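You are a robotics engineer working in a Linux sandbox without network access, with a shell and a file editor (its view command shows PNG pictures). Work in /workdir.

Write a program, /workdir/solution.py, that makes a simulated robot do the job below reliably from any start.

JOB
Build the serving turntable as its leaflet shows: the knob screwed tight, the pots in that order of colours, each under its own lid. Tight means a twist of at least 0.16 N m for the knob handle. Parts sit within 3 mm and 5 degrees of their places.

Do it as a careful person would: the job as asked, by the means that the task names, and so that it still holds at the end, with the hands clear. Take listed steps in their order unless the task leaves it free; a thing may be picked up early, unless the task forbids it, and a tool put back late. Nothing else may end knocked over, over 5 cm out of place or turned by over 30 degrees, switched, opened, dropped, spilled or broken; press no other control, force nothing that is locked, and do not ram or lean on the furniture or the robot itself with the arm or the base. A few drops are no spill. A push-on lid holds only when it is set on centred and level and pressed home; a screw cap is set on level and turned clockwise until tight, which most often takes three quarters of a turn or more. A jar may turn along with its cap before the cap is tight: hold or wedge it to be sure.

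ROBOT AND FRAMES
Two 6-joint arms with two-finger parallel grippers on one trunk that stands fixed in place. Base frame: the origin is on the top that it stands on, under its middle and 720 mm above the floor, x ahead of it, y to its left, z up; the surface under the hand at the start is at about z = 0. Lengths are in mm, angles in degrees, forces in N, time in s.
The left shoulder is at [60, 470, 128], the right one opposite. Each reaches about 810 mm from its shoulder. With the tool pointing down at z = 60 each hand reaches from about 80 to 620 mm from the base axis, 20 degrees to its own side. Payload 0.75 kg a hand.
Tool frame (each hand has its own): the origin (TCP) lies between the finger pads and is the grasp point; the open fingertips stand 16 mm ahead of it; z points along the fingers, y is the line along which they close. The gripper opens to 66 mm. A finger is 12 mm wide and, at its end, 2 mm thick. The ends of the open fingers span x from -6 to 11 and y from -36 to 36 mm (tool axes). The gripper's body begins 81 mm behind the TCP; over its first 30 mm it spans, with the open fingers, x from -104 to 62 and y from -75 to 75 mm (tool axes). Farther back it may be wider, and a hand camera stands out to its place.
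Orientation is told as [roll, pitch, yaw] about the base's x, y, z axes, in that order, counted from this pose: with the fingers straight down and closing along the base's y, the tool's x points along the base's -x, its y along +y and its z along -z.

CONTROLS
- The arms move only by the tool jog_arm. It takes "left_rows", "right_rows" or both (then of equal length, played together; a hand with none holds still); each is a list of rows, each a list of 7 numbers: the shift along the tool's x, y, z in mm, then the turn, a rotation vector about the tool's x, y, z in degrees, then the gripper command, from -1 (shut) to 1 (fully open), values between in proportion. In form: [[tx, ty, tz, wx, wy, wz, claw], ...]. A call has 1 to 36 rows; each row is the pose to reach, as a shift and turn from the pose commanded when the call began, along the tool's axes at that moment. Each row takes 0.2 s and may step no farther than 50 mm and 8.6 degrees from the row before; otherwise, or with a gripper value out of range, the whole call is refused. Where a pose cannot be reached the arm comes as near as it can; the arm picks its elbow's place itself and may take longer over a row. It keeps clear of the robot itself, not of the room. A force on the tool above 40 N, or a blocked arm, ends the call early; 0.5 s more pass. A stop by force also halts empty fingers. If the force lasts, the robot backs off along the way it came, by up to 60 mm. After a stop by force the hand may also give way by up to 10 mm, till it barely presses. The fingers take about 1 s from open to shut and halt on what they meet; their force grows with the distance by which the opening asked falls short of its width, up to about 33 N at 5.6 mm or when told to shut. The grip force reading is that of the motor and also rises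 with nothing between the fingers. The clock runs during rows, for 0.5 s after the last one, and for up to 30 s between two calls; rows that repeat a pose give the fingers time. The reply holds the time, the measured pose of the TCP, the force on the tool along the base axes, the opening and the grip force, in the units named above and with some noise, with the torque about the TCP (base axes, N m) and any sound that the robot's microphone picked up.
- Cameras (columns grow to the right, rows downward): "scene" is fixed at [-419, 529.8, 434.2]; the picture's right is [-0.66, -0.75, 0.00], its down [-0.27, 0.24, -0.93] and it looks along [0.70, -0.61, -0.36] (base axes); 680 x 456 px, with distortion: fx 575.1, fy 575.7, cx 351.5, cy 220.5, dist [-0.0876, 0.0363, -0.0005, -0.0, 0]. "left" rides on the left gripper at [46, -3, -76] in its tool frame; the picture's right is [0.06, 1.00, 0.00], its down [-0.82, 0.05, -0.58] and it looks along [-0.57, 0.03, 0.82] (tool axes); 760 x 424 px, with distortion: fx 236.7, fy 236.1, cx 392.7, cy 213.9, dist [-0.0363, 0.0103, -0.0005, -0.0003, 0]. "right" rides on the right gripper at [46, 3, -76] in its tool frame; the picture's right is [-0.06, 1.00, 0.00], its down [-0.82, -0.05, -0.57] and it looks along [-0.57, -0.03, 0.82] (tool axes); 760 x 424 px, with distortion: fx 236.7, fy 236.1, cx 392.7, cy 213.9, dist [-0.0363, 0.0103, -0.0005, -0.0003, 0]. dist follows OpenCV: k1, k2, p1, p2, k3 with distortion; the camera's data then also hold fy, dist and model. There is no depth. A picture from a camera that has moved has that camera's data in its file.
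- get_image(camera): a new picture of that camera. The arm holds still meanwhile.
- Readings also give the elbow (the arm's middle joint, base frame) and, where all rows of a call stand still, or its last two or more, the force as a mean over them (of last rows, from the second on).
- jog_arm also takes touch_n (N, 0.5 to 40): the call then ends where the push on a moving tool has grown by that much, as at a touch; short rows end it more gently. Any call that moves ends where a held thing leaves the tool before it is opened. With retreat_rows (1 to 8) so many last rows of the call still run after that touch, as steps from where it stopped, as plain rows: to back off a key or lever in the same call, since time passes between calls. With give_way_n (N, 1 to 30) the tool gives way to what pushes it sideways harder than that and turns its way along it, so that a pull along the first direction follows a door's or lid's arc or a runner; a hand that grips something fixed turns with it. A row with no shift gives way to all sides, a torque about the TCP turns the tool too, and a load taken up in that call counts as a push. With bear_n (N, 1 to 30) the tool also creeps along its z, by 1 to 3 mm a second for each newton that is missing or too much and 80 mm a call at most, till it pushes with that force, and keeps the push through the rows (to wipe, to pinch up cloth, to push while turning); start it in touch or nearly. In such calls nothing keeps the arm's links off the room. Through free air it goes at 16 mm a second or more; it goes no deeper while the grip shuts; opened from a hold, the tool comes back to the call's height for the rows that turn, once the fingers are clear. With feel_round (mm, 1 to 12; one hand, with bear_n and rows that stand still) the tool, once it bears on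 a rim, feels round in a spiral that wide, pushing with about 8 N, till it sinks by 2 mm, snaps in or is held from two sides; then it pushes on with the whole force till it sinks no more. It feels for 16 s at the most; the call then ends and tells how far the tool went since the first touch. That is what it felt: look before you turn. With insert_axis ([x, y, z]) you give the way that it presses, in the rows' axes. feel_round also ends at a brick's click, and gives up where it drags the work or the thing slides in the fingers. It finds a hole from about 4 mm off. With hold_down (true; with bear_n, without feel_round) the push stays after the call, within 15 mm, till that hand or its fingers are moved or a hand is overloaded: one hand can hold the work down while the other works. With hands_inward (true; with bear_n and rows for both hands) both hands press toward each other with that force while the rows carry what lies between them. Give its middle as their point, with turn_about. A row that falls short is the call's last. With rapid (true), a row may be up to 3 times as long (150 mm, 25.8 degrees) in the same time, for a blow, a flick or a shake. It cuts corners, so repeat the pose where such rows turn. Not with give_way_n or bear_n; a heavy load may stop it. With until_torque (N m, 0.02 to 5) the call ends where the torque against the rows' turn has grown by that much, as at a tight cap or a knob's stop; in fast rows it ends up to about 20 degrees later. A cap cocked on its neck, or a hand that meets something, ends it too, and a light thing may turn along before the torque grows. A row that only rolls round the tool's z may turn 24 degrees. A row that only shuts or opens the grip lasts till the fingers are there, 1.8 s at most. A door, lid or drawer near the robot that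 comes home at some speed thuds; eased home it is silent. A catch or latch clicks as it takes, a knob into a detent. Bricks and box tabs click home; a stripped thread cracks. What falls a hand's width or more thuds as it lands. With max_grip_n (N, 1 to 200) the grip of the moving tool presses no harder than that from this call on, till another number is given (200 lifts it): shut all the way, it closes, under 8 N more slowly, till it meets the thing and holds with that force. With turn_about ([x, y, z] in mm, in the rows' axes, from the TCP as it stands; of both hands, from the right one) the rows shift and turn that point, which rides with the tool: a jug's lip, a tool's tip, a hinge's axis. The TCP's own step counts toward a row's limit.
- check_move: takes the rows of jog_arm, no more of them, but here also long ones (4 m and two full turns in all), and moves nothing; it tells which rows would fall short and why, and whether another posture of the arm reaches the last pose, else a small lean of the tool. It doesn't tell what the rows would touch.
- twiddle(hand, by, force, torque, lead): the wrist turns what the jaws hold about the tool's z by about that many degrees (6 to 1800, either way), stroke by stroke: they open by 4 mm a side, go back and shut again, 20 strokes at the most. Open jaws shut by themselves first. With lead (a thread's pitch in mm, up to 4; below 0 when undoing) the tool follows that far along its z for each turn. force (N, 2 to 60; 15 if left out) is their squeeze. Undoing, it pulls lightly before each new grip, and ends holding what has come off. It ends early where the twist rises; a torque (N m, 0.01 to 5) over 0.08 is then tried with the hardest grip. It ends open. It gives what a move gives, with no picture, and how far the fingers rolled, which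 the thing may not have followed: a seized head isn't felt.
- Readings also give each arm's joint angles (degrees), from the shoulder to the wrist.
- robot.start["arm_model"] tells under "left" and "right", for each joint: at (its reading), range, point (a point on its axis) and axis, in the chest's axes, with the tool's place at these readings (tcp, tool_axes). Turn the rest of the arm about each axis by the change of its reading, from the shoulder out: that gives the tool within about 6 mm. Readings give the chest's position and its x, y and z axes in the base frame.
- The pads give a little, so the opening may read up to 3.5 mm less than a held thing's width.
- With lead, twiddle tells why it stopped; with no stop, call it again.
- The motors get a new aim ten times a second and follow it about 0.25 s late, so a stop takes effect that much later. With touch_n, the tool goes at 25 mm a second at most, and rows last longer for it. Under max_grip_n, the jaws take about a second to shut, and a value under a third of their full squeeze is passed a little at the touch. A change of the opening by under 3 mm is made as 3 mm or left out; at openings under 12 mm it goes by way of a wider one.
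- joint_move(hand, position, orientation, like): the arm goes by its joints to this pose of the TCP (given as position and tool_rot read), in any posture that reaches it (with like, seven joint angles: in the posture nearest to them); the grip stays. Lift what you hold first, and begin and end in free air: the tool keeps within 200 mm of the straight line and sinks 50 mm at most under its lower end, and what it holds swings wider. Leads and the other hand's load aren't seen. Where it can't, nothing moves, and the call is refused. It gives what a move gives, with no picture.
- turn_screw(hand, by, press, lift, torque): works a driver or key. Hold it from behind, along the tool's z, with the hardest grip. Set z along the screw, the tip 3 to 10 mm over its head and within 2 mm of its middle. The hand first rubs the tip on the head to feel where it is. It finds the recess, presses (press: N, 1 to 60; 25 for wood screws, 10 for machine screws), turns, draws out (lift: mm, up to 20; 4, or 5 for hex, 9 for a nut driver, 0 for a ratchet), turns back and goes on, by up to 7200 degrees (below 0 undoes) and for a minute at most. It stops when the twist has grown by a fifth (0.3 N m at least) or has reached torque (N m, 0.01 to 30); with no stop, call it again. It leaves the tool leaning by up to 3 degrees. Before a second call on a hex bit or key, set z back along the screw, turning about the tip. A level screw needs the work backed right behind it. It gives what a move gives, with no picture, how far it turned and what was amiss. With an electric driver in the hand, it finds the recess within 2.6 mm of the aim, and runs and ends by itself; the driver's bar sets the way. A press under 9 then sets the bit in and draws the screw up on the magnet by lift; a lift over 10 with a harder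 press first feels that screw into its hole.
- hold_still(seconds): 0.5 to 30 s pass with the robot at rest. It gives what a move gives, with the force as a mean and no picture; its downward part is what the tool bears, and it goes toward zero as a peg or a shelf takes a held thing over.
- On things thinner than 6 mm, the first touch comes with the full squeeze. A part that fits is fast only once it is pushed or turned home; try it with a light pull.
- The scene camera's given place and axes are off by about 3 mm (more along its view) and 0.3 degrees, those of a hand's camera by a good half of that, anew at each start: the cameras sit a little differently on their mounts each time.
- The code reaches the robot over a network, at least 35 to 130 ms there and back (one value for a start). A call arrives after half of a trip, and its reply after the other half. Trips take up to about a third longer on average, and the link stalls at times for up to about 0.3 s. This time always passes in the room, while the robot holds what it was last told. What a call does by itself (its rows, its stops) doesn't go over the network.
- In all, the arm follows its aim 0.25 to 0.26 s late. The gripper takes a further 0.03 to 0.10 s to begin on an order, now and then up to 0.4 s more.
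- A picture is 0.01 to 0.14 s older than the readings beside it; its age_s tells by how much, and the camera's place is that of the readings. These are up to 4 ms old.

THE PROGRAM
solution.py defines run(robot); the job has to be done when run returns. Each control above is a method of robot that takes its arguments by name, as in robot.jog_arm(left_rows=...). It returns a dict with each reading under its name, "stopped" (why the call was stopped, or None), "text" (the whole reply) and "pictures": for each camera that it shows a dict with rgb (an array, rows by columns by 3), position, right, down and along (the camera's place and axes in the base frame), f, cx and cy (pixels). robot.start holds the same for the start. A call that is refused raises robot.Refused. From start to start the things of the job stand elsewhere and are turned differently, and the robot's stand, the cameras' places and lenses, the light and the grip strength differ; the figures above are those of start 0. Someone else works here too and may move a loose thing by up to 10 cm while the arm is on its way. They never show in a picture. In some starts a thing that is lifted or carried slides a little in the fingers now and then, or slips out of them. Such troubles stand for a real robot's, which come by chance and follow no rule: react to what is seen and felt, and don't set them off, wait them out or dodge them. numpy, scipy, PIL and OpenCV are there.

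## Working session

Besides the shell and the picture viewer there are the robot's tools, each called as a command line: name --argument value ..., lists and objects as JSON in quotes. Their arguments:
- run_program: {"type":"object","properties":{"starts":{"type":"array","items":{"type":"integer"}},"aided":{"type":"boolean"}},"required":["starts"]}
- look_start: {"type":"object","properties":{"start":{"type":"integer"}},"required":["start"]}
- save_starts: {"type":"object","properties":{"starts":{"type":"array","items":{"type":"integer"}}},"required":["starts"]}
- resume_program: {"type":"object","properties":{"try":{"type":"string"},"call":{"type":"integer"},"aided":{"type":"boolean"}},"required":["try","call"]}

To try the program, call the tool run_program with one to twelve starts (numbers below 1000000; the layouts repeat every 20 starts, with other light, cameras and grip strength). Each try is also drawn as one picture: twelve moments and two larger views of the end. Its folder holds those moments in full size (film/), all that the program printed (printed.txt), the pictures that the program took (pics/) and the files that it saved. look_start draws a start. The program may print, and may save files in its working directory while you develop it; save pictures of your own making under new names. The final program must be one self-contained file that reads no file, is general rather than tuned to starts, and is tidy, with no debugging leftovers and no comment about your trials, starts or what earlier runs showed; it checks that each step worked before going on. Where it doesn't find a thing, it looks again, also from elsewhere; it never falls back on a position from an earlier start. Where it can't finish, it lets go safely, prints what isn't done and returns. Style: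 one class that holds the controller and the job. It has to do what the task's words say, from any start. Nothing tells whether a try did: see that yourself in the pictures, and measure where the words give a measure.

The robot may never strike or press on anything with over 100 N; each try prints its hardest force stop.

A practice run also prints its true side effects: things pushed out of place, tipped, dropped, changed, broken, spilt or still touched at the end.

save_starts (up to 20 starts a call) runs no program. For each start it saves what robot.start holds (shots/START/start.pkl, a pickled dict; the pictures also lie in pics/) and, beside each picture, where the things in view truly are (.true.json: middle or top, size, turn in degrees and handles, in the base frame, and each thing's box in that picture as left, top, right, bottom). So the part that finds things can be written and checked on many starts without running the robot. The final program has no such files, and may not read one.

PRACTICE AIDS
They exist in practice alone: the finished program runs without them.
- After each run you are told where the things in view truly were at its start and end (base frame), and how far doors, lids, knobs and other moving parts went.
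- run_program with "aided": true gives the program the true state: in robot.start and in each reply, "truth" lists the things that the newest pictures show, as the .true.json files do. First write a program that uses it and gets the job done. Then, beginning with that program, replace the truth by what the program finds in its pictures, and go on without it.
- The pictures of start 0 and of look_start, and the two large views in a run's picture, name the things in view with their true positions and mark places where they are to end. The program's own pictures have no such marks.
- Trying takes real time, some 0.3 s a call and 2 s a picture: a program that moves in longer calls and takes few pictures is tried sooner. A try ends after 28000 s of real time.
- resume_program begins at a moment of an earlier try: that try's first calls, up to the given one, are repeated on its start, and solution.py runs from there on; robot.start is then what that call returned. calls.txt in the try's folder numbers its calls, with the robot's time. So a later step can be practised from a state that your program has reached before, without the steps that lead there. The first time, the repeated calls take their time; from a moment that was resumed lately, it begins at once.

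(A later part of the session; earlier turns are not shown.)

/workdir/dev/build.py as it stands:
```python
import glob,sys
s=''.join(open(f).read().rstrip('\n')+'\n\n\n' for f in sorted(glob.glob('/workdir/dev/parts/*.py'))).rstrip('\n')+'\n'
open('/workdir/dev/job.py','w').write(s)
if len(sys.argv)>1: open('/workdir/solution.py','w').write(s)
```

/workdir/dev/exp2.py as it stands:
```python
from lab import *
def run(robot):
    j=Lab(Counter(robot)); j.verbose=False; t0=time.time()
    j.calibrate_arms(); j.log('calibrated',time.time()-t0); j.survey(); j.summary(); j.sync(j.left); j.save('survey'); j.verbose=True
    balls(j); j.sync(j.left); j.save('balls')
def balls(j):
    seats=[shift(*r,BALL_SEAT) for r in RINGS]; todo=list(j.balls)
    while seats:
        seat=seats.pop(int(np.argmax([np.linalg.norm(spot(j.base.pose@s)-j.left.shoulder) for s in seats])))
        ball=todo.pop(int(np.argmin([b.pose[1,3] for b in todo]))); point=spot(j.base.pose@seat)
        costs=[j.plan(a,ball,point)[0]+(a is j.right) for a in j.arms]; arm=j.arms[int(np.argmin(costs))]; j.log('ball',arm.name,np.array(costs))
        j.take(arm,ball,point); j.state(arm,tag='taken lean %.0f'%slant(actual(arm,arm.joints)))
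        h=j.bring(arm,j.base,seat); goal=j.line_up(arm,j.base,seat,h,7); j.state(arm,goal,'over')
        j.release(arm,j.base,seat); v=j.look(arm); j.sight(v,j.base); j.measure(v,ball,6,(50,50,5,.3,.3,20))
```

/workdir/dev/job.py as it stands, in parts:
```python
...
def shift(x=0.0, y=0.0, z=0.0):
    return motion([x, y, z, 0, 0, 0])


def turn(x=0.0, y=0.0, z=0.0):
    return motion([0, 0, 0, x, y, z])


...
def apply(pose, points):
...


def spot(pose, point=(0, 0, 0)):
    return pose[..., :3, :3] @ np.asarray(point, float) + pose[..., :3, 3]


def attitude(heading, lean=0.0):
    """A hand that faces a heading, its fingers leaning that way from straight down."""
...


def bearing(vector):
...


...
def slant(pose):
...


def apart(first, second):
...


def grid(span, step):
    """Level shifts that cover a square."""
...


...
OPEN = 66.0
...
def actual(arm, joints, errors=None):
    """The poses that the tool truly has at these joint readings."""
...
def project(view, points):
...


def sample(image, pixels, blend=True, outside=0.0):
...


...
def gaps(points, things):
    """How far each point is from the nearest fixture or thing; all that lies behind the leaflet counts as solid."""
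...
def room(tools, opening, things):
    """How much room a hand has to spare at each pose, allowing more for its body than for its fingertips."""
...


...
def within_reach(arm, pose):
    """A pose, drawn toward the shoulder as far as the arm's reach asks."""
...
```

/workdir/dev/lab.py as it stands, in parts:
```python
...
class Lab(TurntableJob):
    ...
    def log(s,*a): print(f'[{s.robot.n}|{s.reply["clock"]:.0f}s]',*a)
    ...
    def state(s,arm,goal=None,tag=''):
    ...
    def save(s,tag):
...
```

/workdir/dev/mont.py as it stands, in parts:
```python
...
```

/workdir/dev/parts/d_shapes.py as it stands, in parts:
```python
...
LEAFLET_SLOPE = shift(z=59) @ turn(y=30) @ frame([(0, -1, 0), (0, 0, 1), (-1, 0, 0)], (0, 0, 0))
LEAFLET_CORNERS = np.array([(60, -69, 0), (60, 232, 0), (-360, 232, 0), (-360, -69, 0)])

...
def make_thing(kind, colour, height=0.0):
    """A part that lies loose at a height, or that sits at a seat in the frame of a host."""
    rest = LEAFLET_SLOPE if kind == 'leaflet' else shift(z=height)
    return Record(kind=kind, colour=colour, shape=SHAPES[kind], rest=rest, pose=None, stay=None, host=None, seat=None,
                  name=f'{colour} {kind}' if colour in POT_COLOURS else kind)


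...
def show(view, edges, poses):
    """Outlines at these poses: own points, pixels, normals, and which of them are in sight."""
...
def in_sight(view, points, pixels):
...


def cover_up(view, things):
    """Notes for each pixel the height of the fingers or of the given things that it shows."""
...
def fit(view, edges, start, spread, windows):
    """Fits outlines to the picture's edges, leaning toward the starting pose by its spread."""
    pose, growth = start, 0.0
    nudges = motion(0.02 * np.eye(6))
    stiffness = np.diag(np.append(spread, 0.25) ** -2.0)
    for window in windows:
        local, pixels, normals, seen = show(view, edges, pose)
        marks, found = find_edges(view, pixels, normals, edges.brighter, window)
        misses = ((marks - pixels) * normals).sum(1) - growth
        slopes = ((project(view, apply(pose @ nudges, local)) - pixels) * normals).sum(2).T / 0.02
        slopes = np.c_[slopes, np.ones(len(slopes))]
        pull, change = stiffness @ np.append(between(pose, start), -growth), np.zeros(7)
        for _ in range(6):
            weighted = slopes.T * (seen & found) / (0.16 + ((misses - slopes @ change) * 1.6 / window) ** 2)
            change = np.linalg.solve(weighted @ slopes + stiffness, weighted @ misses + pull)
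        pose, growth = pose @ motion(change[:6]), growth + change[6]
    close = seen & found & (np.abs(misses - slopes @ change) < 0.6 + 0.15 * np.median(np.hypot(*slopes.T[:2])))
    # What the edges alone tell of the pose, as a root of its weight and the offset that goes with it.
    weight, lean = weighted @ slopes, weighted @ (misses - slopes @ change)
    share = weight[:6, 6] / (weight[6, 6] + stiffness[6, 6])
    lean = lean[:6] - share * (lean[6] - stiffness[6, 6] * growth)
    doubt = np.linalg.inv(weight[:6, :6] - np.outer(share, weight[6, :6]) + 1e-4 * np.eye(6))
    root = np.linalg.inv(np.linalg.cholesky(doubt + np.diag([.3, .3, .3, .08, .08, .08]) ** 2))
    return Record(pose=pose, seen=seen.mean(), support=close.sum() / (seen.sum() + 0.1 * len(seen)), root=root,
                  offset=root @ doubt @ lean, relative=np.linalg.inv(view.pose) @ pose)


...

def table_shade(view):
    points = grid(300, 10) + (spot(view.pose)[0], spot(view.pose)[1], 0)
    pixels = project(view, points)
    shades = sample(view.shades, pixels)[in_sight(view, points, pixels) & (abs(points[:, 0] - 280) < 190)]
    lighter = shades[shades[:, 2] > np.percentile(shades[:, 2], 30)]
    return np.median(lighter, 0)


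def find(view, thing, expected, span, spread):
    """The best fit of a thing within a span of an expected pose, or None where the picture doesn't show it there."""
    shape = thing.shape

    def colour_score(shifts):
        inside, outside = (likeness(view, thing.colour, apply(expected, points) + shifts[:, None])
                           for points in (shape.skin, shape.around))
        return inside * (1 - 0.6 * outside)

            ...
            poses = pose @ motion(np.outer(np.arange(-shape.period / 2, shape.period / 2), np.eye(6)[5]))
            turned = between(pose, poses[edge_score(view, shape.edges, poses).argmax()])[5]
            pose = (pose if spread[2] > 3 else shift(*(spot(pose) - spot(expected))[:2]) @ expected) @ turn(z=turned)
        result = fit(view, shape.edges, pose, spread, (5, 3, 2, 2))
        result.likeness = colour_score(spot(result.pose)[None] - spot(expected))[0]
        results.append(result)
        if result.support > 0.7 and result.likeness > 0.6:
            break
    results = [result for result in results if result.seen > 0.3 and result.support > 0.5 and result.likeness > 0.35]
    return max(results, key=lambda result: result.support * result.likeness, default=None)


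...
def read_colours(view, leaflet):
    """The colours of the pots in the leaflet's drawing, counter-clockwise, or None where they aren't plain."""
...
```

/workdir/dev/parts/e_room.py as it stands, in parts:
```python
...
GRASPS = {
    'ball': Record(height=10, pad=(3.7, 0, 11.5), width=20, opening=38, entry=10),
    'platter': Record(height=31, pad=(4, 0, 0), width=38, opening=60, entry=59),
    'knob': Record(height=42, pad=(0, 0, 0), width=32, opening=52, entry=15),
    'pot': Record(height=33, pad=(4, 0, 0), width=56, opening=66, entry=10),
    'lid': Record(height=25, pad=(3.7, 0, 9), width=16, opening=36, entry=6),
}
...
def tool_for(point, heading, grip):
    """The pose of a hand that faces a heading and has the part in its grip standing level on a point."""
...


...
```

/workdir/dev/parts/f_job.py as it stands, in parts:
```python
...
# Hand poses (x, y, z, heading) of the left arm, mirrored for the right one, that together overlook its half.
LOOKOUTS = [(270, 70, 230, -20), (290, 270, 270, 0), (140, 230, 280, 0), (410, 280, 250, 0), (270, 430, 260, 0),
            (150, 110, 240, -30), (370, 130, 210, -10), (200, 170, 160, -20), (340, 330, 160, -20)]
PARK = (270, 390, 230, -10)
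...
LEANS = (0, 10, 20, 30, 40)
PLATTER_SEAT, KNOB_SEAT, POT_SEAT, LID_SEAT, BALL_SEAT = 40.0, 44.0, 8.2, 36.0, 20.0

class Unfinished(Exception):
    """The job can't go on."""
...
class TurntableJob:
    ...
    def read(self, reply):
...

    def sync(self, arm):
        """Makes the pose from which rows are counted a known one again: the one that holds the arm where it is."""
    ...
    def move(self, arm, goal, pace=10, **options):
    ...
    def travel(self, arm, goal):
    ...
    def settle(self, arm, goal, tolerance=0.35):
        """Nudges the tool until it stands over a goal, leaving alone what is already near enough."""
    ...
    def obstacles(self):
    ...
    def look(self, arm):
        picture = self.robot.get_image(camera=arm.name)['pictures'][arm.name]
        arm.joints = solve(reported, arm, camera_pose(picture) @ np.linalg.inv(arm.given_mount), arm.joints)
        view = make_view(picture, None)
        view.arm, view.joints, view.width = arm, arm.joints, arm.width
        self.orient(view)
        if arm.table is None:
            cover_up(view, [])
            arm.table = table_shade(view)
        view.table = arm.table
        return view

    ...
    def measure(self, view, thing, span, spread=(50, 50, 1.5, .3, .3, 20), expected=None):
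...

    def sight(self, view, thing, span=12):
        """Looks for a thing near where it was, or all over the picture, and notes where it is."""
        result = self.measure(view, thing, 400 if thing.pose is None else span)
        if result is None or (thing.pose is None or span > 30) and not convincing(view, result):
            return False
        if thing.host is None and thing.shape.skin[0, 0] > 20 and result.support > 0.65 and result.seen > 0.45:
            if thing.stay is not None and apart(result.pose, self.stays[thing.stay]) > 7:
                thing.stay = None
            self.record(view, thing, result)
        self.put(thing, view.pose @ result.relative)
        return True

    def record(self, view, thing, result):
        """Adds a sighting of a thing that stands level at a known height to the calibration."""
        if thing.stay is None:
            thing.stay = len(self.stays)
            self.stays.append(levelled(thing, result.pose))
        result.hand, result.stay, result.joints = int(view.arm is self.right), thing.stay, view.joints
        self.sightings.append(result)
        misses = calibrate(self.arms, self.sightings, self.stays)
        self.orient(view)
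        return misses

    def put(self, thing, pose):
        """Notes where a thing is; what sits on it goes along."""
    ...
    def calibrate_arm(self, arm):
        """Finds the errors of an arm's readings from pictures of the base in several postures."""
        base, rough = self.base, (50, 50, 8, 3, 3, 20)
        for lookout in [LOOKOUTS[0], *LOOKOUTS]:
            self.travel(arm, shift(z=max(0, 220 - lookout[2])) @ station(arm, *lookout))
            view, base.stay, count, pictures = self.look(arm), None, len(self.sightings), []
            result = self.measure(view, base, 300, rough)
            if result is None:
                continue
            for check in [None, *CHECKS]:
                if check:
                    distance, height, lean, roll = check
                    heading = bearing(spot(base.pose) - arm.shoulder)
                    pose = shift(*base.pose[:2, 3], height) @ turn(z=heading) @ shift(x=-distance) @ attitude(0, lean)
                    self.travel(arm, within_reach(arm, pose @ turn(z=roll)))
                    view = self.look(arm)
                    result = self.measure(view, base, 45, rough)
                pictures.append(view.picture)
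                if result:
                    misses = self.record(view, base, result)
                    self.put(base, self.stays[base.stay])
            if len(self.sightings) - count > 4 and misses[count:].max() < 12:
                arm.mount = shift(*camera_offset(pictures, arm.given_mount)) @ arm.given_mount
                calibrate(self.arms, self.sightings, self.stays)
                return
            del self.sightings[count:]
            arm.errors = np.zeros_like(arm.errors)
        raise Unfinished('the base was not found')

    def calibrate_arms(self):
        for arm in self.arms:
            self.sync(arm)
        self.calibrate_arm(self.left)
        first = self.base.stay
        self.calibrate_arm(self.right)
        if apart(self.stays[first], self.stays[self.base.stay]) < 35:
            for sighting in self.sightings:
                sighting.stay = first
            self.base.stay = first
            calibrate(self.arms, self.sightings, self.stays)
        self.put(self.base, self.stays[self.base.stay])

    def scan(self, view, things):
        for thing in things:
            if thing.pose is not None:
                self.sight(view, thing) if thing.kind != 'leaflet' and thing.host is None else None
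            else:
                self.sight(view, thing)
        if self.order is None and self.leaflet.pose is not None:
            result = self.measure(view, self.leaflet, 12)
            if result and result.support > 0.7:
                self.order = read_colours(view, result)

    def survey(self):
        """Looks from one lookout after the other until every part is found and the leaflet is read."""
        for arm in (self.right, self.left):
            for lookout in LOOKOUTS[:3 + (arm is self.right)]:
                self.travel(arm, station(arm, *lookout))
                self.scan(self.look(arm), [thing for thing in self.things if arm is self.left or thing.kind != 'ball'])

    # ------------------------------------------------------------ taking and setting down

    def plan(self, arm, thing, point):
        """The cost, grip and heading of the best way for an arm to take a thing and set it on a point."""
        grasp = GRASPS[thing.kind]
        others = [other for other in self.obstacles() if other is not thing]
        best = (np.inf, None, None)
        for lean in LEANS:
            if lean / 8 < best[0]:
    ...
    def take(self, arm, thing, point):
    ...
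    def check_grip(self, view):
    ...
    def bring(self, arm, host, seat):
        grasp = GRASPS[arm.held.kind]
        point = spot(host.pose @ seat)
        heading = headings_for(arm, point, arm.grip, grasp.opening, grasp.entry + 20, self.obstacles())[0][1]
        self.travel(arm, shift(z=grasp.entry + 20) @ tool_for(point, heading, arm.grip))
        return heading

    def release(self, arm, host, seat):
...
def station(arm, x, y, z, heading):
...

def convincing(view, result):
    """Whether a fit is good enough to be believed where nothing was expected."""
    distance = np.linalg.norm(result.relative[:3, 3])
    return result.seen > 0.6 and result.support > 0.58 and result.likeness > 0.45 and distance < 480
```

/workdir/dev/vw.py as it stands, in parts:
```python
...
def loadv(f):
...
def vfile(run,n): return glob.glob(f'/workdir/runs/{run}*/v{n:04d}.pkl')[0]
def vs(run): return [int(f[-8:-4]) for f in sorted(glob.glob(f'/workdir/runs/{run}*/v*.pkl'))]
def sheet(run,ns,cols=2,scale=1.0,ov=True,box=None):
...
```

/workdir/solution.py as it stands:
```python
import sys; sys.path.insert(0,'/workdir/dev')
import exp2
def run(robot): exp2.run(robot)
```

View /workdir/view/a.jpg

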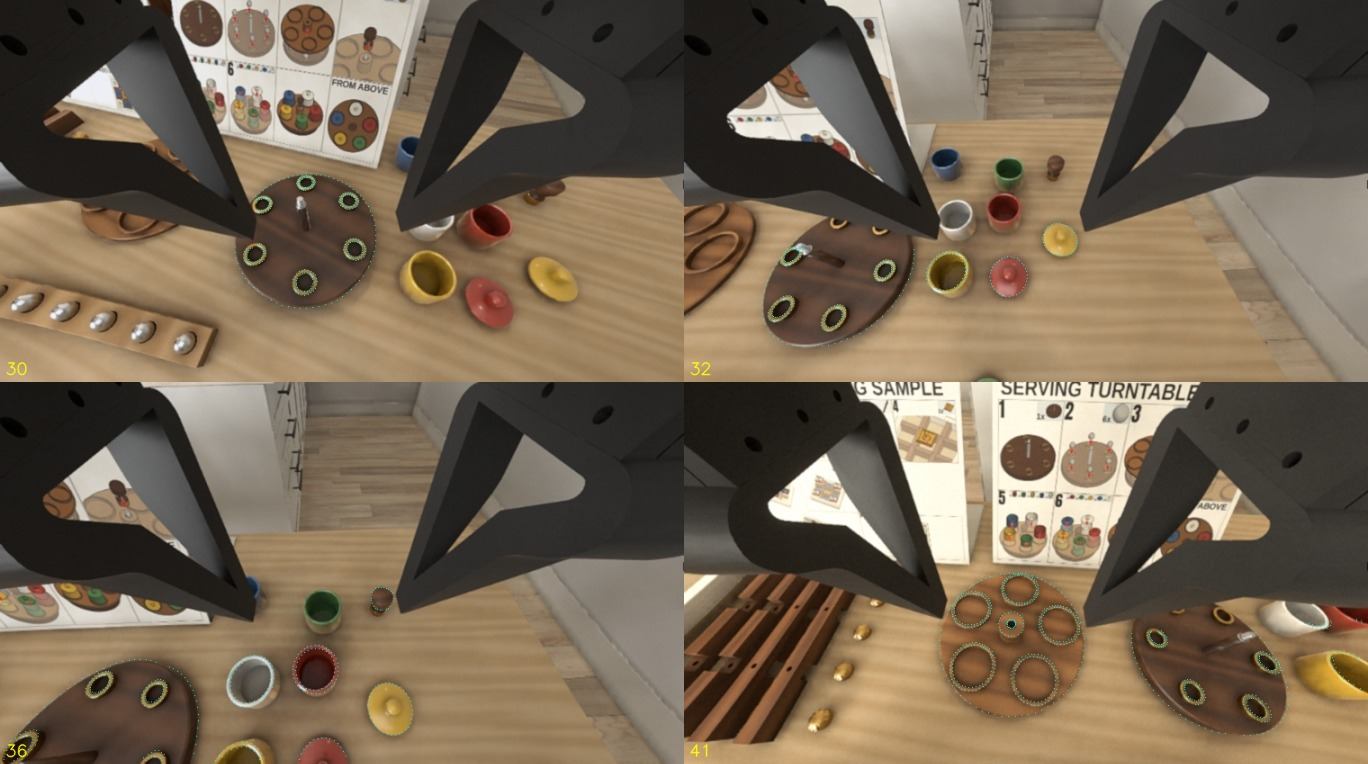

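```bash
cd /workdir/dev && python - <<'E'
s=open('parts/f_job.py').read()
i=s.index('    def scan(self'); j=s.index('    # ------------------------------------------------------------ taking')
s=s[:i]+'''    def scan(self, view):
        """Looks for all that is missing, and measures again what lies loose."""
        for thing in self.things:
            if thing.pose is None or thing.host is None and thing.kind != 'leaflet' and thing is not view.arm.held:
                self.sight(view, thing)
        if self.order is None and self.leaflet.pose is not None:
            result = self.measure(view, self.leaflet, 12)
            if result and result.support > 0.7:
                self.order = read_colours(view, result)
            if self.order is None and result:
                self.leaflet.hunch = spot(result.pose)

    def overlook(self, point):
        """An arm, and a pose in free air from which its camera has a good view of a point."""
        arm = min(self.arms, key=lambda arm: np.linalg.norm(point - arm.shoulder))
        above = shift(point[0], point[1], 160) @ turn(z=bearing(point - arm.shoulder))
        poses = [within_reach(arm, above @ shift(x=-back) @ attitude(0, back / 6)) for back in (0, 60, 120, 180)]
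        return arm, max(poses, key=lambda pose: min(15, room(pose, OPEN, self.obstacles())))

    def search(self, near=None):
        """Looks where a picture hinted at a missing part, and from one lookout after the other, till all is found."""
        lookouts = [(arm, station(arm, *lookout)) for lookouts in (LOOKOUTS[:4], LOOKOUTS[4:])
                    for arm in (self.right, self.left) for lookout in lookouts]
        if near is not None:
            lookouts.sort(key=lambda lookout: np.linalg.norm(spot(lookout[1]) - near))
        visited = []
        while True:
            missing = [thing for thing in self.things if thing.pose is None or thing is self.leaflet and not self.order]
            hunches = [thing.hunch for thing in missing if thing.hunch is not None
                       and all(np.linalg.norm(thing.hunch - point) > 25 for point in visited)]
            if not missing:
                return
            if hunches and (near is not None or len(lookouts) <= 2 * len(LOOKOUTS) - 8):
                visited.append(hunches[0])
                arm, pose = self.overlook(hunches[0])
            elif lookouts:
                arm, pose = lookouts.pop(0)
            else:
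                raise Unfinished('not found: ' + ', '.join(thing.name for thing in missing))
            arm.opening = OPEN
            try:
                self.travel(arm, pose)
            except Setback:
                continue
            self.scan(self.look(arm))

'''+s[j:]
s=s.replace('''        if result is None or (thing.pose is None or span > 30) and not convincing(view, result):
            return False
''','''        if result is None:
            return False
        if (thing.pose is None or span > 30) and not convincing(result):
            thing.hunch = spot(result.pose)
            return False
''').replace('def convincing(view, result)','def convincing(result)')
s=s.replace('''LOOKOUTS = [(270, 70, 230, -20), (290, 270, 270, 0), (140, 230, 280, 0), (410, 280, 250, 0), (270, 430, 260, 0),
            (150, 110, 240, -30), (370, 130, 210, -10), (200, 170, 160, -20), (340, 330, 160, -20)]''','''LOOKOUTS = [(270, 70, 230, -20), (410, 240, 230, 0), (280, 300, 240, 0), (140, 210, 270, 0), (170, 100, 220, -30),
            (230, 430, 260, 0), (390, 400, 220, 0), (370, 130, 210, -10), (170, 300, 160, -20), (340, 330, 160, -20)]''')
open('parts/f_job.py','w').write(s)
s=open('parts/d_shapes.py').read()
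s=s.replace("rest=rest, pose=None, stay=None, host=None, seat=None,\n                  name","rest=rest, pose=None, hunch=None, stay=None,\n                  host=None, seat=None, name")
open('parts/d_shapes.py','w').write(s)
E
sed -i 's/j.survey()/j.search()/' exp2.py; python build.py
```

```text
(no output)
```

run_program --starts '[1]' --aided true

```text
start 1: the program crashed; ended at 204 s after 131 calls; force stops 0; side effects: none; picture: runs/010_start1/film.png
truly, at the start (base frame, mm): turntable base middle [343.0, -9.0, 50.0], turned -100.0 degrees; steel ball middle [153.0, 276.0, 21.0], turned -84.0 degrees; steel ball middle [159.0, 225.0, 21.0], turned -84.0 degrees; steel ball middle [164.0, 173.0, 21.0], turned -84.0 degrees; steel ball middle [170.0, 121.0, 21.0], turned -84.0 degrees; steel ball middle [176.0, 70.0, 21.0], turned -84.0 degrees; platter middle [358.0, 283.0, 22.0], turned -97.0 degrees; relish pot middle [410.0, -177.0, 21.0], turned -81.0 degrees; pot lid middle [153.0, -366.0, 16.0], turned -86.0 degrees; relish pot middle [536.0, -142.0, 21.0], turned -73.0 degrees; pot lid middle [154.0, -120.0, 16.0], turned -97.0 degrees; relish pot middle [323.0, -178.0, 21.0], turned -81.0 degrees; pot lid middle [375.0, -346.0, 16.0], turned -98.0 degrees; relish pot middle [504.0, -266.0, 21.0], turned -91.0 degrees; pot lid middle [177.0, -230.0, 16.0], turned -60.0 degrees; relish pot middle [421.0, -255.0, 21.0], turned -95.0 degrees
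truly, at the end (base frame, mm): turntable base middle [343.0, -9.0, 50.0], turned -100.0 degrees; steel ball middle [356.0, 65.0, 32.0], turned -74.0 degrees; steel ball middle [273.0, -35.0, 32.0], turned -114.0 degrees; steel ball middle [413.0, 16.0, 32.0], turned -93.0 degrees; steel ball middle [330.0, -83.0, 32.0], turned -106.0 degrees; steel ball middle [400.0, -57.0, 32.0], turned -153.0 degrees; platter middle [358.0, 283.0, 22.0], turned -97.0 degrees; relish pot middle [410.0, -177.0, 21.0], turned -81.0 degrees; pot lid middle [153.0, -366.0, 16.0], turned -86.0 degrees; relish pot middle [536.0, -142.0, 21.0], turned -73.0 degrees; pot lid middle [154.0, -120.0, 16.0], turned -97.0 degrees; relish pot middle [323.0, -178.0, 21.0], turned -81.0 degrees; pot lid middle [375.0, -346.0, 16.0], turned -98.0 degrees; relish pot middle [504.0, -266.0, 21.0], turned -91.0 degrees; pot lid middle [177.0, -230.0, 16.0], turned -60.0 degrees; relish pot middle [421.0, -255.0, 21.0], turned -95.0 degrees
5 8. ]
[83|136s]   see ball [166.9 170.7  12.2] seen 1.00 sup 0.64 like 0.87 d=[-1.1  3.   1.2]
[89|144s] taken lean 10 at [166.9 168.2  44.9]  w 18.5 F [0.1, 1.0, -5.0] T [-0.24, -0.04, -0.03]
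[91|148s]   see base [343.5 -16.3   0.6] seen 0.35 sup 0.65 like 0.40 d=[ 0.4 -0.4  0.6]
[93|151s] over at [414.    5.6  49.1] err [-0.2 -0.1  6.6] rot [-0.3  0.1  0.1] w 18.5 F [8.1, -8.7, 0.8] T [0.02, 0.07, 0.03]
[96|154s]   see base [343.7 -16.3   0.6] seen 0.33 sup 0.67 like 0.43 d=[ 0.1 -0.1  0.6]
[96|154s]   see ball [414.2   6.8  20.2] seen 1.00 sup 0.83 like 0.86 d=[-0.2 -1.6  0.2]
[96|154s] ball left [1.3 7.8]
[98|158s]   see ball [162.  222.1  11.7] seen 1.00 sup 0.64 like 0.85 d=[-1.8  2.2  0.7]
[102|165s] taken lean 0 at [165.5 220.1  43. ]  w 18.5 F [-1.4, -0.5, -5.6] T [-0.16, -0.07, -0.04]
[104|169s]   see base none
[111|177s] over at [272.8 -44.8  47.9] err [0.5 0.7 5.8] rot [0.3 0.7 0.1] w 18.5 F [-4.6, 10.4, -0.3] T [-0.18, -0.05, 0.0]
[114|180s]   see base none
[114|180s]   see ball [273.  -41.9  19.3] seen 1.00 sup 0.80 like 0.84 d=[ 0.1 -0.8 -0.7]
[114|180s] ball left [ 1. inf]
[116|184s]   see ball [158.  272.9  10.8] seen 1.00 sup 0.87 like 0.86 d=[ 0.8  1.  -0.2]
[119|190s] taken lean 0 at [160.2 269.7  44.9]  w 18.5 F [0.5, -0.5, -5.9] T [-0.19, -0.08, 0.0]
[121|193s]   see base [343.3 -15.9   0.1] seen 0.30 sup 0.62 like 0.60 d=[-0.4  0.4  0.1]
[128|201s] over at [359.2  54.2  48. ] err [-0.3 -0.1  6. ] rot [-0.2  0.4 -0.3] w 18.5 F [-6.0, 8.6, 0.9] T [-0.17, -0.11, 0.0]
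[131|204s]   see base [343.3 -16.1  -0.2] seen 0.34 sup 0.64 like 0.58 d=[ 0.  -0.2 -0.2]
[131|204s]   see ball [358.3  56.7  18.2] seen 1.00 sup 0.87 like 0.83 d=[ 1.3 -0.9 -1.8]
[131|204s] ball left [inf inf]
Traceback (most recent call last):
  File "solution.py", line 3, in run
    def run(robot): exp2.run(robot)
                    ~~~~~~~~^^^^^^^
  File "/workdir/dev/exp2.py", line 5, in run
    balls(j); j.sync(j.left); j.save('balls')
    ~~~~~^^^
  File "/workdir/dev/exp2.py", line 12, in balls
    j.take(arm,ball,point); j.state(arm,tag='taken lean %.0f'%slant(actual(arm,arm.joints)))
    ~~~~~~^^^^^^^^^^^^^^^^
  File "/workdir/dev/job.py", line 971, in take
    raise Setback(f'the {thing.name} is out of reach')
job.Setback: the ball is out of reach
```

```bash
cd /workdir/dev && head -24 ../runs/010_start1/printed.txt | cut -c1-420; wc -l parts/*; python -c "
from vw import *
print(vs('010')); sheet('010',[83,91,96,104,114,121],2,0.9)"
```

```text
[28|47s] calibrated 38.61597037315369
order ('white', 'blue', 'yellow', 'green', 'red')
errors [-0.3  0.  -0.2  3.4 -1.  -1.   0.9 -0.3  1.  -0.1  0.1  0.  -0.2 -0.2  0.2 -0.1 -0.  -0.2] [ 0.1  0.1  0.3 -3.   0.9  1.1 -0.9  0.3  0.3 -0.2 -0.2  0.  -0.1 -0.1  0.4 -0.2 -0.  -0.1]
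{'base': (344, -17), 'leaflet': (535, -37), 'platter': (361, 277), 'red pot': (417, -263), 'green pot': (500, -275), 'yellow pot': (320, -184), 'blue pot': (533, -152), 'white pot': (407, -185), 'red lid': (318, -267), 'green lid': (175, -234), 'yellow lid': (371, -353), 'blue lid': (153, -124), 'white lid': (150, -365), 'knob': (509, -364)} [(179, 66), (168, 168), (173, 115), (157, 272), (164, 220), (516, 463)]
CHECKPOINT survey 44
[44|77s] ball right [10.4  2.3]
[47|83s]   see ball [177.   65.1   8.3] seen 1.00 sup 0.76 like 0.87 d=[-1.9 -0.8 -2.7]
[51|89s] taken lean 0 at [177.4  71.9  49.4]  w 18.5 F [3.9, 12.3, -1.0] T [-0.2, 0.05, 0.0]
[53|94s]   see base none
[60|102s] over at [404.1 -64.2  47.1] err [-0.6  0.3  6. ] rot [ 0. -0. -0.] w 18.5 F [-6.0, -4.9, 0.4] T [0.21, -0.11, -0.01]
[63|105s]   see base none
[63|105s]   see ball [399.9 -64.9  20.4] seen 1.00 sup 0.83 like 0.87 d=[-0.9  1.   0.4]
[63|105s] ball right [6.7 4. ]
[65|110s]   see ball [170.5 114.9  11.3] seen 1.00 sup 0.53 like 0.86 d=[-2.6 -0.5  0.3]
[68|115s] taken lean 10 at [170.8 116.5  46.4]  w 18.5 F [0.2, -1.1, -3.1] T [0.2, -0.09, -0.01]
[70|118s]   see base [343.1 -15.9   0.4] seen 0.42 sup 0.65 like 0.47 d=[-0.8  1.1  0.4]
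[77|126s] over at [330.7 -87.5  50.5] err [0.4 0.5 8. ] rot [ 0.  -0.2  0.2] w 18.5 F [4.4, 5.6, -2.2] T [0.01, 0.02, 0.01]
[80|129s]   see base [343.1 -15.9   0.5] seen 0.43 sup 0.65 like 0.51 d=[-0.   0.   0.5]
[80|129s]   see ball [329.5 -89.3  18.7] seen 1.00 sup 0.61 like 0.84 d=[ 0.3  0.3 -1.3]
[80|129s] ball left [3.5 8. ]
[83|136s]   see ball [166.9 170.7  12.2] seen 1.00 sup 0.64 like 0.87 d=[-1.1  3.   1.2]
[89|144s] taken lean 10 at [166.9 168.2  44.9]  w 18.5 F [0.1, 1.0, -5.0] T [-0.24, -0.04, -0.03]
[91|148s]   see base [343.5 -16.3   0.6] seen 0.35 sup 0.65 like 0.40 d=[ 0.4 -0.4  0.6]
[93|151s] over at [414.    5.6  49.1] err [-0.2 -0.1  6.6] rot [-0.3  0.1  0.1] w 18.5 F [8.1, -8.7, 0.8] T [0.02, 0.07, 0.03]
   96 parts/a_geometry.py
  110 parts/b_arms.py
   89 parts/c_pictures.py
  254 parts/d_shapes.py
  117 parts/e_room.py
  371 parts/f_job.py
 1037 total
[5, 7, 9, 11, 13, 15, 18, 20, 22, 24, 26, 28, 30, 32, 34, 36, 39, 41, 43, 47, 53, 63, 65, 70, 80, 83, 91, 96, 98, 104, 114, 116, 121, 131]
```

View /workdir/view/a.jpg

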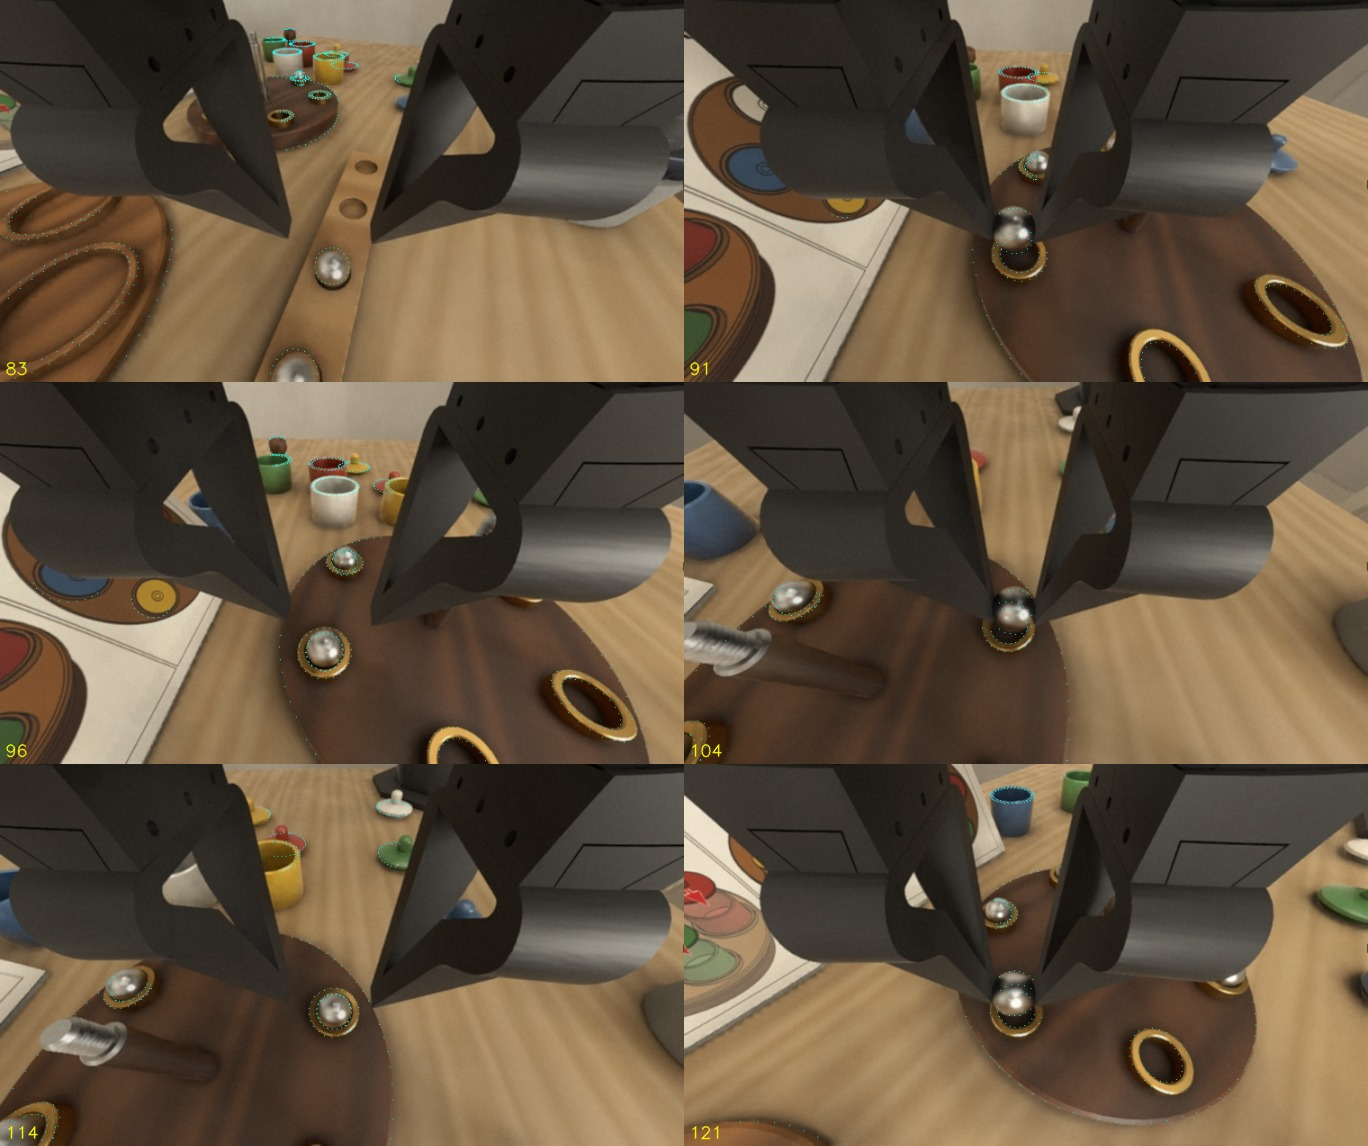

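```bash
cd /workdir/dev && python - <<'E'
s=open('parts/f_job.py').read()
i=s.index('    def scan(self'); j=s.index('    def overlook')
s=s[:i]+'''    def scan(self, view, focus=None, refuted=()):
        """Measures again what lies loose, and looks all over the picture for what is missing or has gone."""
        for thing in self.things:
            if thing.host or thing is self.leaflet and thing.sure and self.order:
                continue
            if thing.pose is not None:
                result = self.sight(view, thing)
                if result and convincing(result):
                    thing.sure = True
                    if thing is self.leaflet:
                        self.order = read_colours(view, result)
                elif thing is focus or not result and plainly_shown(view, thing):
                    thing.pose, thing.sure = None, False
            if thing.pose is None:
                result = self.measure(view, thing, 400)
                if result and result.seen > 0.5 and gaps(spot(result.pose)[None] + (0, 0, 60), self.obstacles()) > -9 \\
                        and (convincing(result) or all(apart(result.pose, pose) > 25 for pose in refuted)):
                    self.put(thing, result.pose)

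'''+s[j:]
i=s.index('    def search(self'); j=s.index('    # ------------------------------------------------------------ taking')
s=s[:i]+'''    def search(self, near=None):
        """Looks from one lookout after the other, and closer at what is doubtful, till every part is found."""
        lookouts = [(arm, station(arm, *lookout)) for lookouts in (LOOKOUTS[:4], LOOKOUTS[4:])
                    for arm in (self.right, self.left) for lookout in lookouts]
        if near is not None:
            lookouts = [self.overlook(near), *sorted(lookouts, key=lambda lookout: apart(lookout[1], shift(*near)))]
        refuted = []
        for count in range(60):
            wanted = [thing for thing in self.things if not thing.sure or thing is self.leaflet and not self.order]
            focus = next((thing for thing in wanted if thing.pose is not None), None)
            if not wanted:
                return
            if focus and (near is not None or count >= 8):
                refuted.append(focus.pose)
                arm, pose = self.overlook(spot(focus.pose))
            elif lookouts:
                focus, (arm, pose) = None, lookouts.pop(0)
            else:
                break
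            arm.opening = OPEN
            try:
                self.travel(arm, pose)
            except Setback:
                pass
            self.scan(self.look(arm), focus, refuted)
        raise Unfinished('not found: ' + ', '.join(thing.name for thing in wanted))

'''+s[j:]
i=s.index('    def sight(self'); j=s.index('    def record')
s=s[:i]+'''    def sight(self, view, thing, span=12):
        """Looks for a thing near where it was, and notes where it is."""
        result = self.measure(view, thing, span)
        if result:
            if thing.kind in ('base', 'platter', 'pot', 'lid') and not thing.host and convincing(result, 0.65):
                if thing.stay is not None and apart(result.pose, self.stays[thing.stay]) > 7:
                    thing.stay = None
                self.record(view, thing, result)
            self.put(thing, view.pose @ result.relative)
        return result

'''+s[j:]
i=s.index('def convincing')
s=s[:i]+'''def convincing(result, support=0.57):
    return result.seen > 0.45 and result.support > support and np.linalg.norm(spot(result.relative)) < 480


def plainly_shown(view, thing):
    """Whether a picture has to show a thing well if it stands where it did."""
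    sight_line = spot(view.pose) - spot(thing.pose)
    return np.linalg.norm(sight_line) < min(330, 1.4 * sight_line[2]) \\
        and show(view, thing.shape.edges, thing.pose)[3].mean() > 0.85
'''
s=s.replace('''        if arm.table is None:
            cover_up(view, [])
            arm.table = table_shade(view)
        view.table = arm.table
''','''        arm.table = view.table = table_shade(view, arm.table)
''')
s=s.replace("40.0, 44.0, 8.2, 36.0, 20.0","42.0, 44.0, 8.2, 36.0, 22.0")
s=s.replace("        self.put(self.base, self.stays[self.base.stay])\n\n    def scan","        self.put(self.base, self.stays[self.base.stay])\n        self.base.sure = True\n\n    def scan")
open('parts/f_job.py','w').write(s)
s=open('parts/d_shapes.py').read()
s=s.replace("hunch=None","sure=False").replace("(-360, 232, 0), (-360, -69, 0)","(-360, 232, 0), (-360, -69, 0)")
i=s.index('def table_shade'); j=s.index('def find(')
s=s[:i]+'''def table_shade(view, earlier):
    """The table's shade in a picture. Its colour is known after the first; its brightness goes with the exposure."""
    cover_up(view, [])
    points = grid(300, 10) + (*view.pose[:2, 3], 0)
    pixels = project(view, points)
    shades = sample(view.shades, pixels)[in_sight(view, points, pixels) & (abs(points[:, 0] - 280) < 190)]
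    if earlier is None:
        return np.median(shades[shades[:, 2] > np.percentile(shades[:, 2], 30)], 0)
    bare = shades[(np.abs(shades - earlier) < (0.035, 0.045, 0.7)).all(1)]
    return np.append(earlier[:2], np.median(bare[:, 2])) if len(bare) > 30 else earlier


'''+s[j:]
s=s.replace("result.seen > 0.3 and","result.seen > 0.15 and").replace("(seen.sum() + 0.1 * len(seen))","(seen.sum() + 2 + 0.02 * len(seen))")
open('parts/d_shapes.py','w').write(s)
E
python build.py; python - <<'E'
from vw import *
import os; os.chdir('/workdir/dev')
for n in (47,53,63,65,70,83,91,96,98,104,114,116,121):
    v=loadv(vfile('010',n)); t0=v.table; v.table=table_shade(v,t0); out=[]
    for t in v.known:
        if t.kind=='base' or t.kind=='ball' and apart(t.pose,v.tool)<30 and not v.d['held']:
            cover_up(v,[o for o in v.known if o is not t]); r=find(v,t,t.pose,6,(50,50,1.5,.3,.3,20)); X=apply(t.pose,t.shape.skin); u=project(v,X); k=in_sight(v,X,u)
            out.append(f"{t.kind} {np.round(100*np.median(sample(v.shades,u)[k]-v.table,0)) if k.any() else ''} "+('none' if not r else f'{r.seen:.2f} {r.support:.2f} {r.likeness:.2f} {spot(r.pose)-spot(t.pose)}'))
    print(n,'%.2f'%(v.table-t0)[2],out)
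E
```

```text
47 -0.03 ['base [ 10.   8. -68.] 0.18 0.73 0.59 [-3.1  0.1  1.4]', 'ball [-14.  24.  17.] 1.00 0.76 0.87 [-1.9 -0.8 -2.7]']
53 -0.27 ['base [  9.   7. -49.] 0.23 0.82 0.56 [-0.8  1.1  0. ]']
63 -0.21 ['base [  9.   9. -48.] 0.25 0.84 0.55 [-0.7  1.   0.4]', 'ball [-14.  24.  27.] 1.00 0.83 0.84 [-0.8  1.   0.2]']
65 -0.04 ['base [  9.   6. -70.] none', 'ball [-14.  23.  10.] 1.00 0.53 0.86 [-2.6 -0.5  0.3]']
70 -0.08 ['base [  6.   9. -43.] 0.42 0.76 0.48 [-0.8  1.1  0.4]']
83 -0.03 ['base [  6.  10. -57.] 0.27 0.72 0.52 [ 2.  -3.4 -0.5]', 'ball [-14.  24.  12.] 1.00 0.64 0.87 [-1.1  3.   1.2]']
91 -0.08 ['base [  8.   9. -53.] 0.35 0.78 0.41 [ 0.4 -0.4  0.6]']
96 -0.01 ['base [  9.  10. -56.] 0.33 0.81 0.43 [ 0.1 -0.1  0.6]', 'ball [-14.  25.  21.] 1.00 0.64 0.85 [-0.  -1.5  0.1]']
98 0.06 ['base [  7.  10. -53.] 0.36 0.67 0.51 [ 1.3 -1.9  0.1]', 'ball [-15.  25.  12.] 1.00 0.64 0.86 [-1.8  2.2  0.7]']
104 0.07 ['base [  7.  11. -72.] none']
114 0.05 ['base [  7.  11. -77.] 0.16 0.55 0.60 [ 0.4 -1.3 -0.2]', 'ball [-15.  24.  19.] 1.00 0.79 0.85 [ 0.1 -0.7 -0.4]']
116 0.06 ['base [  5.  10. -51.] 0.39 0.70 0.54 [ 0.9 -0.5  0.4]', 'ball [-14.  23.  19.] 1.00 0.87 0.87 [ 0.8  1.  -0.2]']
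121 0.10 ['base [ 10.   9. -71.] 0.30 0.76 0.57 [-0.4  0.4  0.1]']
```

```bash
cd /workdir/dev && python - <<'E'
s=open('parts/f_job.py').read()
s=s.replace("self.travel(arm, shift(z=grasp.entry + 20) @ tool_for(point, heading, arm.grip))","self.travel(arm, within_reach(arm, shift(z=grasp.entry + grasp.hover) @ tool_for(point, heading, arm.grip)))")
open('parts/f_job.py','w').write(s)
s=open('parts/e_room.py').read()
s=s.replace("entry=10),\n    'platter'","entry=10, hover=35),\n    'platter'").replace("entry=59)","entry=57, hover=14)").replace("entry=15)","entry=13, hover=25)").replace("entry=10)","entry=10, hover=25)").replace("entry=6)","entry=6, hover=35)")
open('parts/e_room.py','w').write(s)
E
python build.py; cat >> exp2.py <<'E'
def platter(j):
    L,R=j.arms; seat=shift(z=PLATTER_SEAT); point=spot(j.base.pose@seat)
    hd=bearing(point-R.shoulder); j.travel(R,shift(*point[:2],200)@turn(z=hd)@shift(x=-215)@attitude(0,20)); R.parked=True
    own=j.base.pose.copy(); rb=j.measure(j.look(R),j.base,12)
    j.take(L,j.platter,point); j.state(L,tag='taken lean %.0f'%slant(actual(L,L.joints))); j.check_grip(j.look(L)); print(L.lag*10)
    h=j.bring(L,j.base,seat); goal=tool_for(point,h,L.grip); j.state(L,goal,'brought'); j.check_grip(j.look(L)); goal=tool_for(point,h,L.grip)
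    for rise in (66,61):
        j.move(L,shift(z=rise)@goal,4); j.settle(L,shift(z=rise)@goal); j.state(L,goal,'over'); print(L.lag*10)
        v=j.look(R); rp=j.measure(v,j.platter,10,(5,5,3,2,2,5)); r2=j.measure(v,j.base,4)
        off=spot(rp.pose)-spot(rb.pose); j.log('right sees offset',off,'tilt',rp.pose[:2,2]*57.3,'left believes',spot(j.platter.pose)-spot(own),j.platter.pose[:2,2]*57.3)
        goal=shift(*((spot(j.platter.pose)-off)-point)[:2])@tool_for(point,h,L.grip)
    j.settle(L,shift(z=61)@goal); j.sync(L); j.save('over')
    for rise in (52,46,38,20,5,-2):
        j.move(L,shift(z=rise)@goal,3,learn=0); j.state(L,goal,f'rise {rise}')
        if rise in(46,-2): j.measure(j.look(R),j.platter,10,(5,5,3,2,2,5))
        if actual(L,L.joints)[2,3]-goal[2,3]>rise+7: return
    j.release(L,j.base,seat@np.linalg.inv(shift(*spot(j.platter.pose)))@j.platter.pose@turn(z=-bearing(j.base.pose[:3,0]))); j.measure(j.look(L),j.platter,10,(5,5,3,2,2,5))
E
sed -i "s/    balls(j); j.sync(j.left); j.save('balls')/    j.verbose=False; balls(j); j.sync(j.left); j.save('balls'); j.verbose=True; platter(j); j.sync(j.left); j.save('platter')/" exp2.py; sed -i "s/j.state(arm,tag='taken lean %.0f'%slant(actual(arm,arm.joints)))$/pass/; s/; j.state(arm,goal,'over')$//" exp2.py; sed -n 1,16p exp2.py | cut -c1-150
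```

```text
from lab import *
def run(robot):
    j=Lab(Counter(robot)); j.verbose=False; t0=time.time()
    j.calibrate_arms(); j.log('calibrated',time.time()-t0); j.search(); j.summary(); j.sync(j.left); j.save('survey'); j.verbose=True
    j.verbose=False; balls(j); j.sync(j.left); j.save('balls'); j.verbose=True; platter(j); j.sync(j.left); j.save('platter')
def balls(j):
    seats=[shift(*r,BALL_SEAT) for r in RINGS]; todo=list(j.balls)
    while seats:
        seat=seats.pop(int(np.argmax([np.linalg.norm(spot(j.base.pose@s)-j.left.shoulder) for s in seats])))
        ball=todo.pop(int(np.argmin([b.pose[1,3] for b in todo]))); point=spot(j.base.pose@seat)
        costs=[j.plan(a,ball,point)[0]+(a is j.right) for a in j.arms]; arm=j.arms[int(np.argmin(costs))]; j.log('ball',arm.name,np.array(costs))
        j.take(arm,ball,point); pass
        h=j.bring(arm,j.base,seat); goal=j.line_up(arm,j.base,seat,h,7)
        j.release(arm,j.base,seat); v=j.look(arm); j.sight(v,j.base); j.measure(v,ball,6,(50,50,5,.3,.3,20))
def platter(j):
    L,R=j.arms; seat=shift(z=PLATTER_SEAT); point=spot(j.base.pose@seat)
```

run_program --starts '[1]'

```text
start 1: the program ran to its end; ended at 377 s after 241 calls; force stops 0; side effects: tt platter is still touched; picture: runs/011_start1/film.png
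truly, at the start (base frame, mm): turntable base middle [343.0, -9.0, 50.0], turned -100.0 degrees; steel ball middle [153.0, 276.0, 21.0], turned -84.0 degrees; steel ball middle [159.0, 225.0, 21.0], turned -84.0 degrees; steel ball middle [164.0, 173.0, 21.0], turned -84.0 degrees; steel ball middle [170.0, 121.0, 21.0], turned -84.0 degrees; steel ball middle [176.0, 70.0, 21.0], turned -84.0 degrees; platter middle [358.0, 283.0, 22.0], turned -97.0 degrees; relish pot middle [410.0, -177.0, 21.0], turned -81.0 degrees; pot lid middle [153.0, -366.0, 16.0], turned -86.0 degrees; relish pot middle [536.0, -142.0, 21.0], turned -73.0 degrees; pot lid middle [154.0, -120.0, 16.0], turned -97.0 degrees; relish pot middle [323.0, -178.0, 21.0], turned -81.0 degrees; pot lid middle [375.0, -346.0, 16.0], turned -98.0 degrees; relish pot middle [504.0, -266.0, 21.0], turned -91.0 degrees; pot lid middle [177.0, -230.0, 16.0], turned -60.0 degrees; relish pot middle [421.0, -255.0, 21.0], turned -95.0 degrees
truly, at the end (base frame, mm): turntable base middle [343.0, -9.0, 50.0], turned -100.0 degrees; steel ball middle [286.0, 39.0, 32.0], turned -89.0 degrees; steel ball middle [355.0, 65.0, 32.0], turned -76.0 degrees; steel ball middle [273.0, -35.0, 32.0], turned -115.0 degrees; steel ball middle [413.0, 16.0, 32.0], turned -32.0 degrees; steel ball middle [330.0, -83.0, 32.0], turned -109.0 degrees; platter middle [345.0, -11.0, 109.0], turned -126.0 degrees; relish pot middle [410.0, -177.0, 21.0], turned -81.0 degrees; pot lid middle [153.0, -366.0, 16.0], turned -86.0 degrees; relish pot middle [536.0, -142.0, 21.0], turned -73.0 degrees; pot lid middle [154.0, -120.0, 16.0], turned -97.0 degrees; relish pot middle [323.0, -178.0, 21.0], turned -81.0 degrees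; pot lid middle [375.0, -346.0, 16.0], turned -98.0 degrees; relish pot middle [504.0, -266.0, 21.0], turned -91.0 degrees; pot lid middle [177.0, -230.0, 16.0], turned -60.0 degrees; relish pot middle [421.0, -255.0, 21.0], turned -95.0 degrees
8), (174, 119), (163, 222), (158, 274), (151, 324)]
CHECKPOINT survey 86
[86|157s] ball right [10.7  1.3]
[102|184s] ball right [5.7 2.9]
[125|215s] ball left [2.  6.2]
[144|244s] ball left [0.3 6.3]
[164|272s] ball left [ 0. inf]
[181|298s] ball left [ 0. inf]
CHECKPOINT balls 201
[204|333s]   see base [344.6 -14.7  -0.5] seen 0.16 sup 0.81 like 0.54 d=[ 1.2  1.5 -0.5]
[206|336s]   see platter [361.7 277.2   0.3] seen 0.58 sup 0.80 like 0.52 d=[-1.   0.8  0.3]
[213|345s] taken lean 9 at [365.5 276.8  41.3]  w 37.4 F [-0.2, 0.1, -8.2] T [-0.15, -0.16, 0.01]
[214|345s]   grip [-0.1  0.3  0.   0.  -0.1 -0.5] seen 0.42 sup 0.67 like 0.39 w 37.4
[[ -2.  -28.9  -8.4  -0.1  -2.9  -0.4]
 [  1.    1.8   2.1   1.    1.2   0.7]]
[215|350s] brought at [344.5 -18.3 136.6] err [-1.2  2.3 62.2] rot [ 0.1  0.7 -0.3] w 37.4 F [-6.6, 11.9, -5.6] T [-0.16, -0.13, -0.02]
[216|350s]   grip [-0.1 -0.   0.   0.   0.1 -0. ] seen 0.42 sup 0.70 like 0.48 w 37.4
[223|358s] over at [345.  -19.7 135.4] err [-0.8  0.9 61. ] rot [ 0.2  0.7 -0.3] w 37.4 F [-6.4, 12.1, -6.1] T [-0.15, -0.16, 0.0]
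[[ -2.  -28.  -11.1  -0.   -0.3  -1.6]
 [  1.4  -2.4  -2.7   0.8   2.7   0.8]]
[224|358s]   see platter [341.7 -15.3 102.5] seen 0.34 sup 0.61 like 0.46 d=[-0.6 -0.2 -0.5]
[224|358s]   see base none
[224|358s] right sees offset [ -2.9  -0.6 103. ] tilt [ 0.1 -0.5] left believes [ -1.1   1.2 103. ] [ 0.6 -0.5]
[231|366s] over at [348.1 -18.7 134.8] err [ 0.6  0.1 60.4] rot [-0.1  0.2  0. ] w 37.4 F [7.6, -13.0, -0.2] T [0.17, 0.13, 0.0]
[[ -1.4 -31.3 -12.1  -0.8  -3.7  -1.2]
 [  0.8  -2.8  -0.7   0.8   2.3   0.7]]
[232|366s]   see platter [345.4 -14.4 102.4] seen 0.34 sup 0.58 like 0.53 d=[-0.3 -0.2 -0.1]
[232|366s]   see base none
[232|366s] right sees offset [  0.8   0.3 102.9] tilt [-0.4 -0.2] left believes [  2.3   2.  102.5] [-0.  -0.3]
CHECKPOINT over 235
[236|370s] rise 52 at [348.2 -19.1 125.8] err [ 0.9 -0.2 51.4] rot [ 0.  -0.1 -0.2] w 37.4 F [6.3, -12.8, -1.3] T [0.22, 0.05, 0.04]
[237|372s] rise 46 at [347.6 -17.7 119.7] err [ 0.4  1.1 45.3] rot [ 0.   0.2 -0.1] w 37.4 F [7.3, -12.5, -0.5] T [0.19, 0.12, 0.08]
[238|372s]   see platter [345.3 -13.5  86.9] seen 0.37 sup 0.56 like 0.54 d=[ 0.1 -0.2 -0.4]
[239|374s] rise 38 at [348.1 -18.2 118.7] err [ 0.8  0.7 44.3] rot [-0.1 -0.6  0. ] w 37.4 F [1.1, -0.2, 13.3] T [0.28, 0.32, -0.05]
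[240|376s] rise 20 at [349.1 -20.5 115.7] err [ 1.8 -1.6 41.3] rot [-0.3 -2.  -0.2] w 37.4 F [0.7, 1.1, 22.4] T [0.31, 0.42, -0.02]
CHECKPOINT platter 241
```

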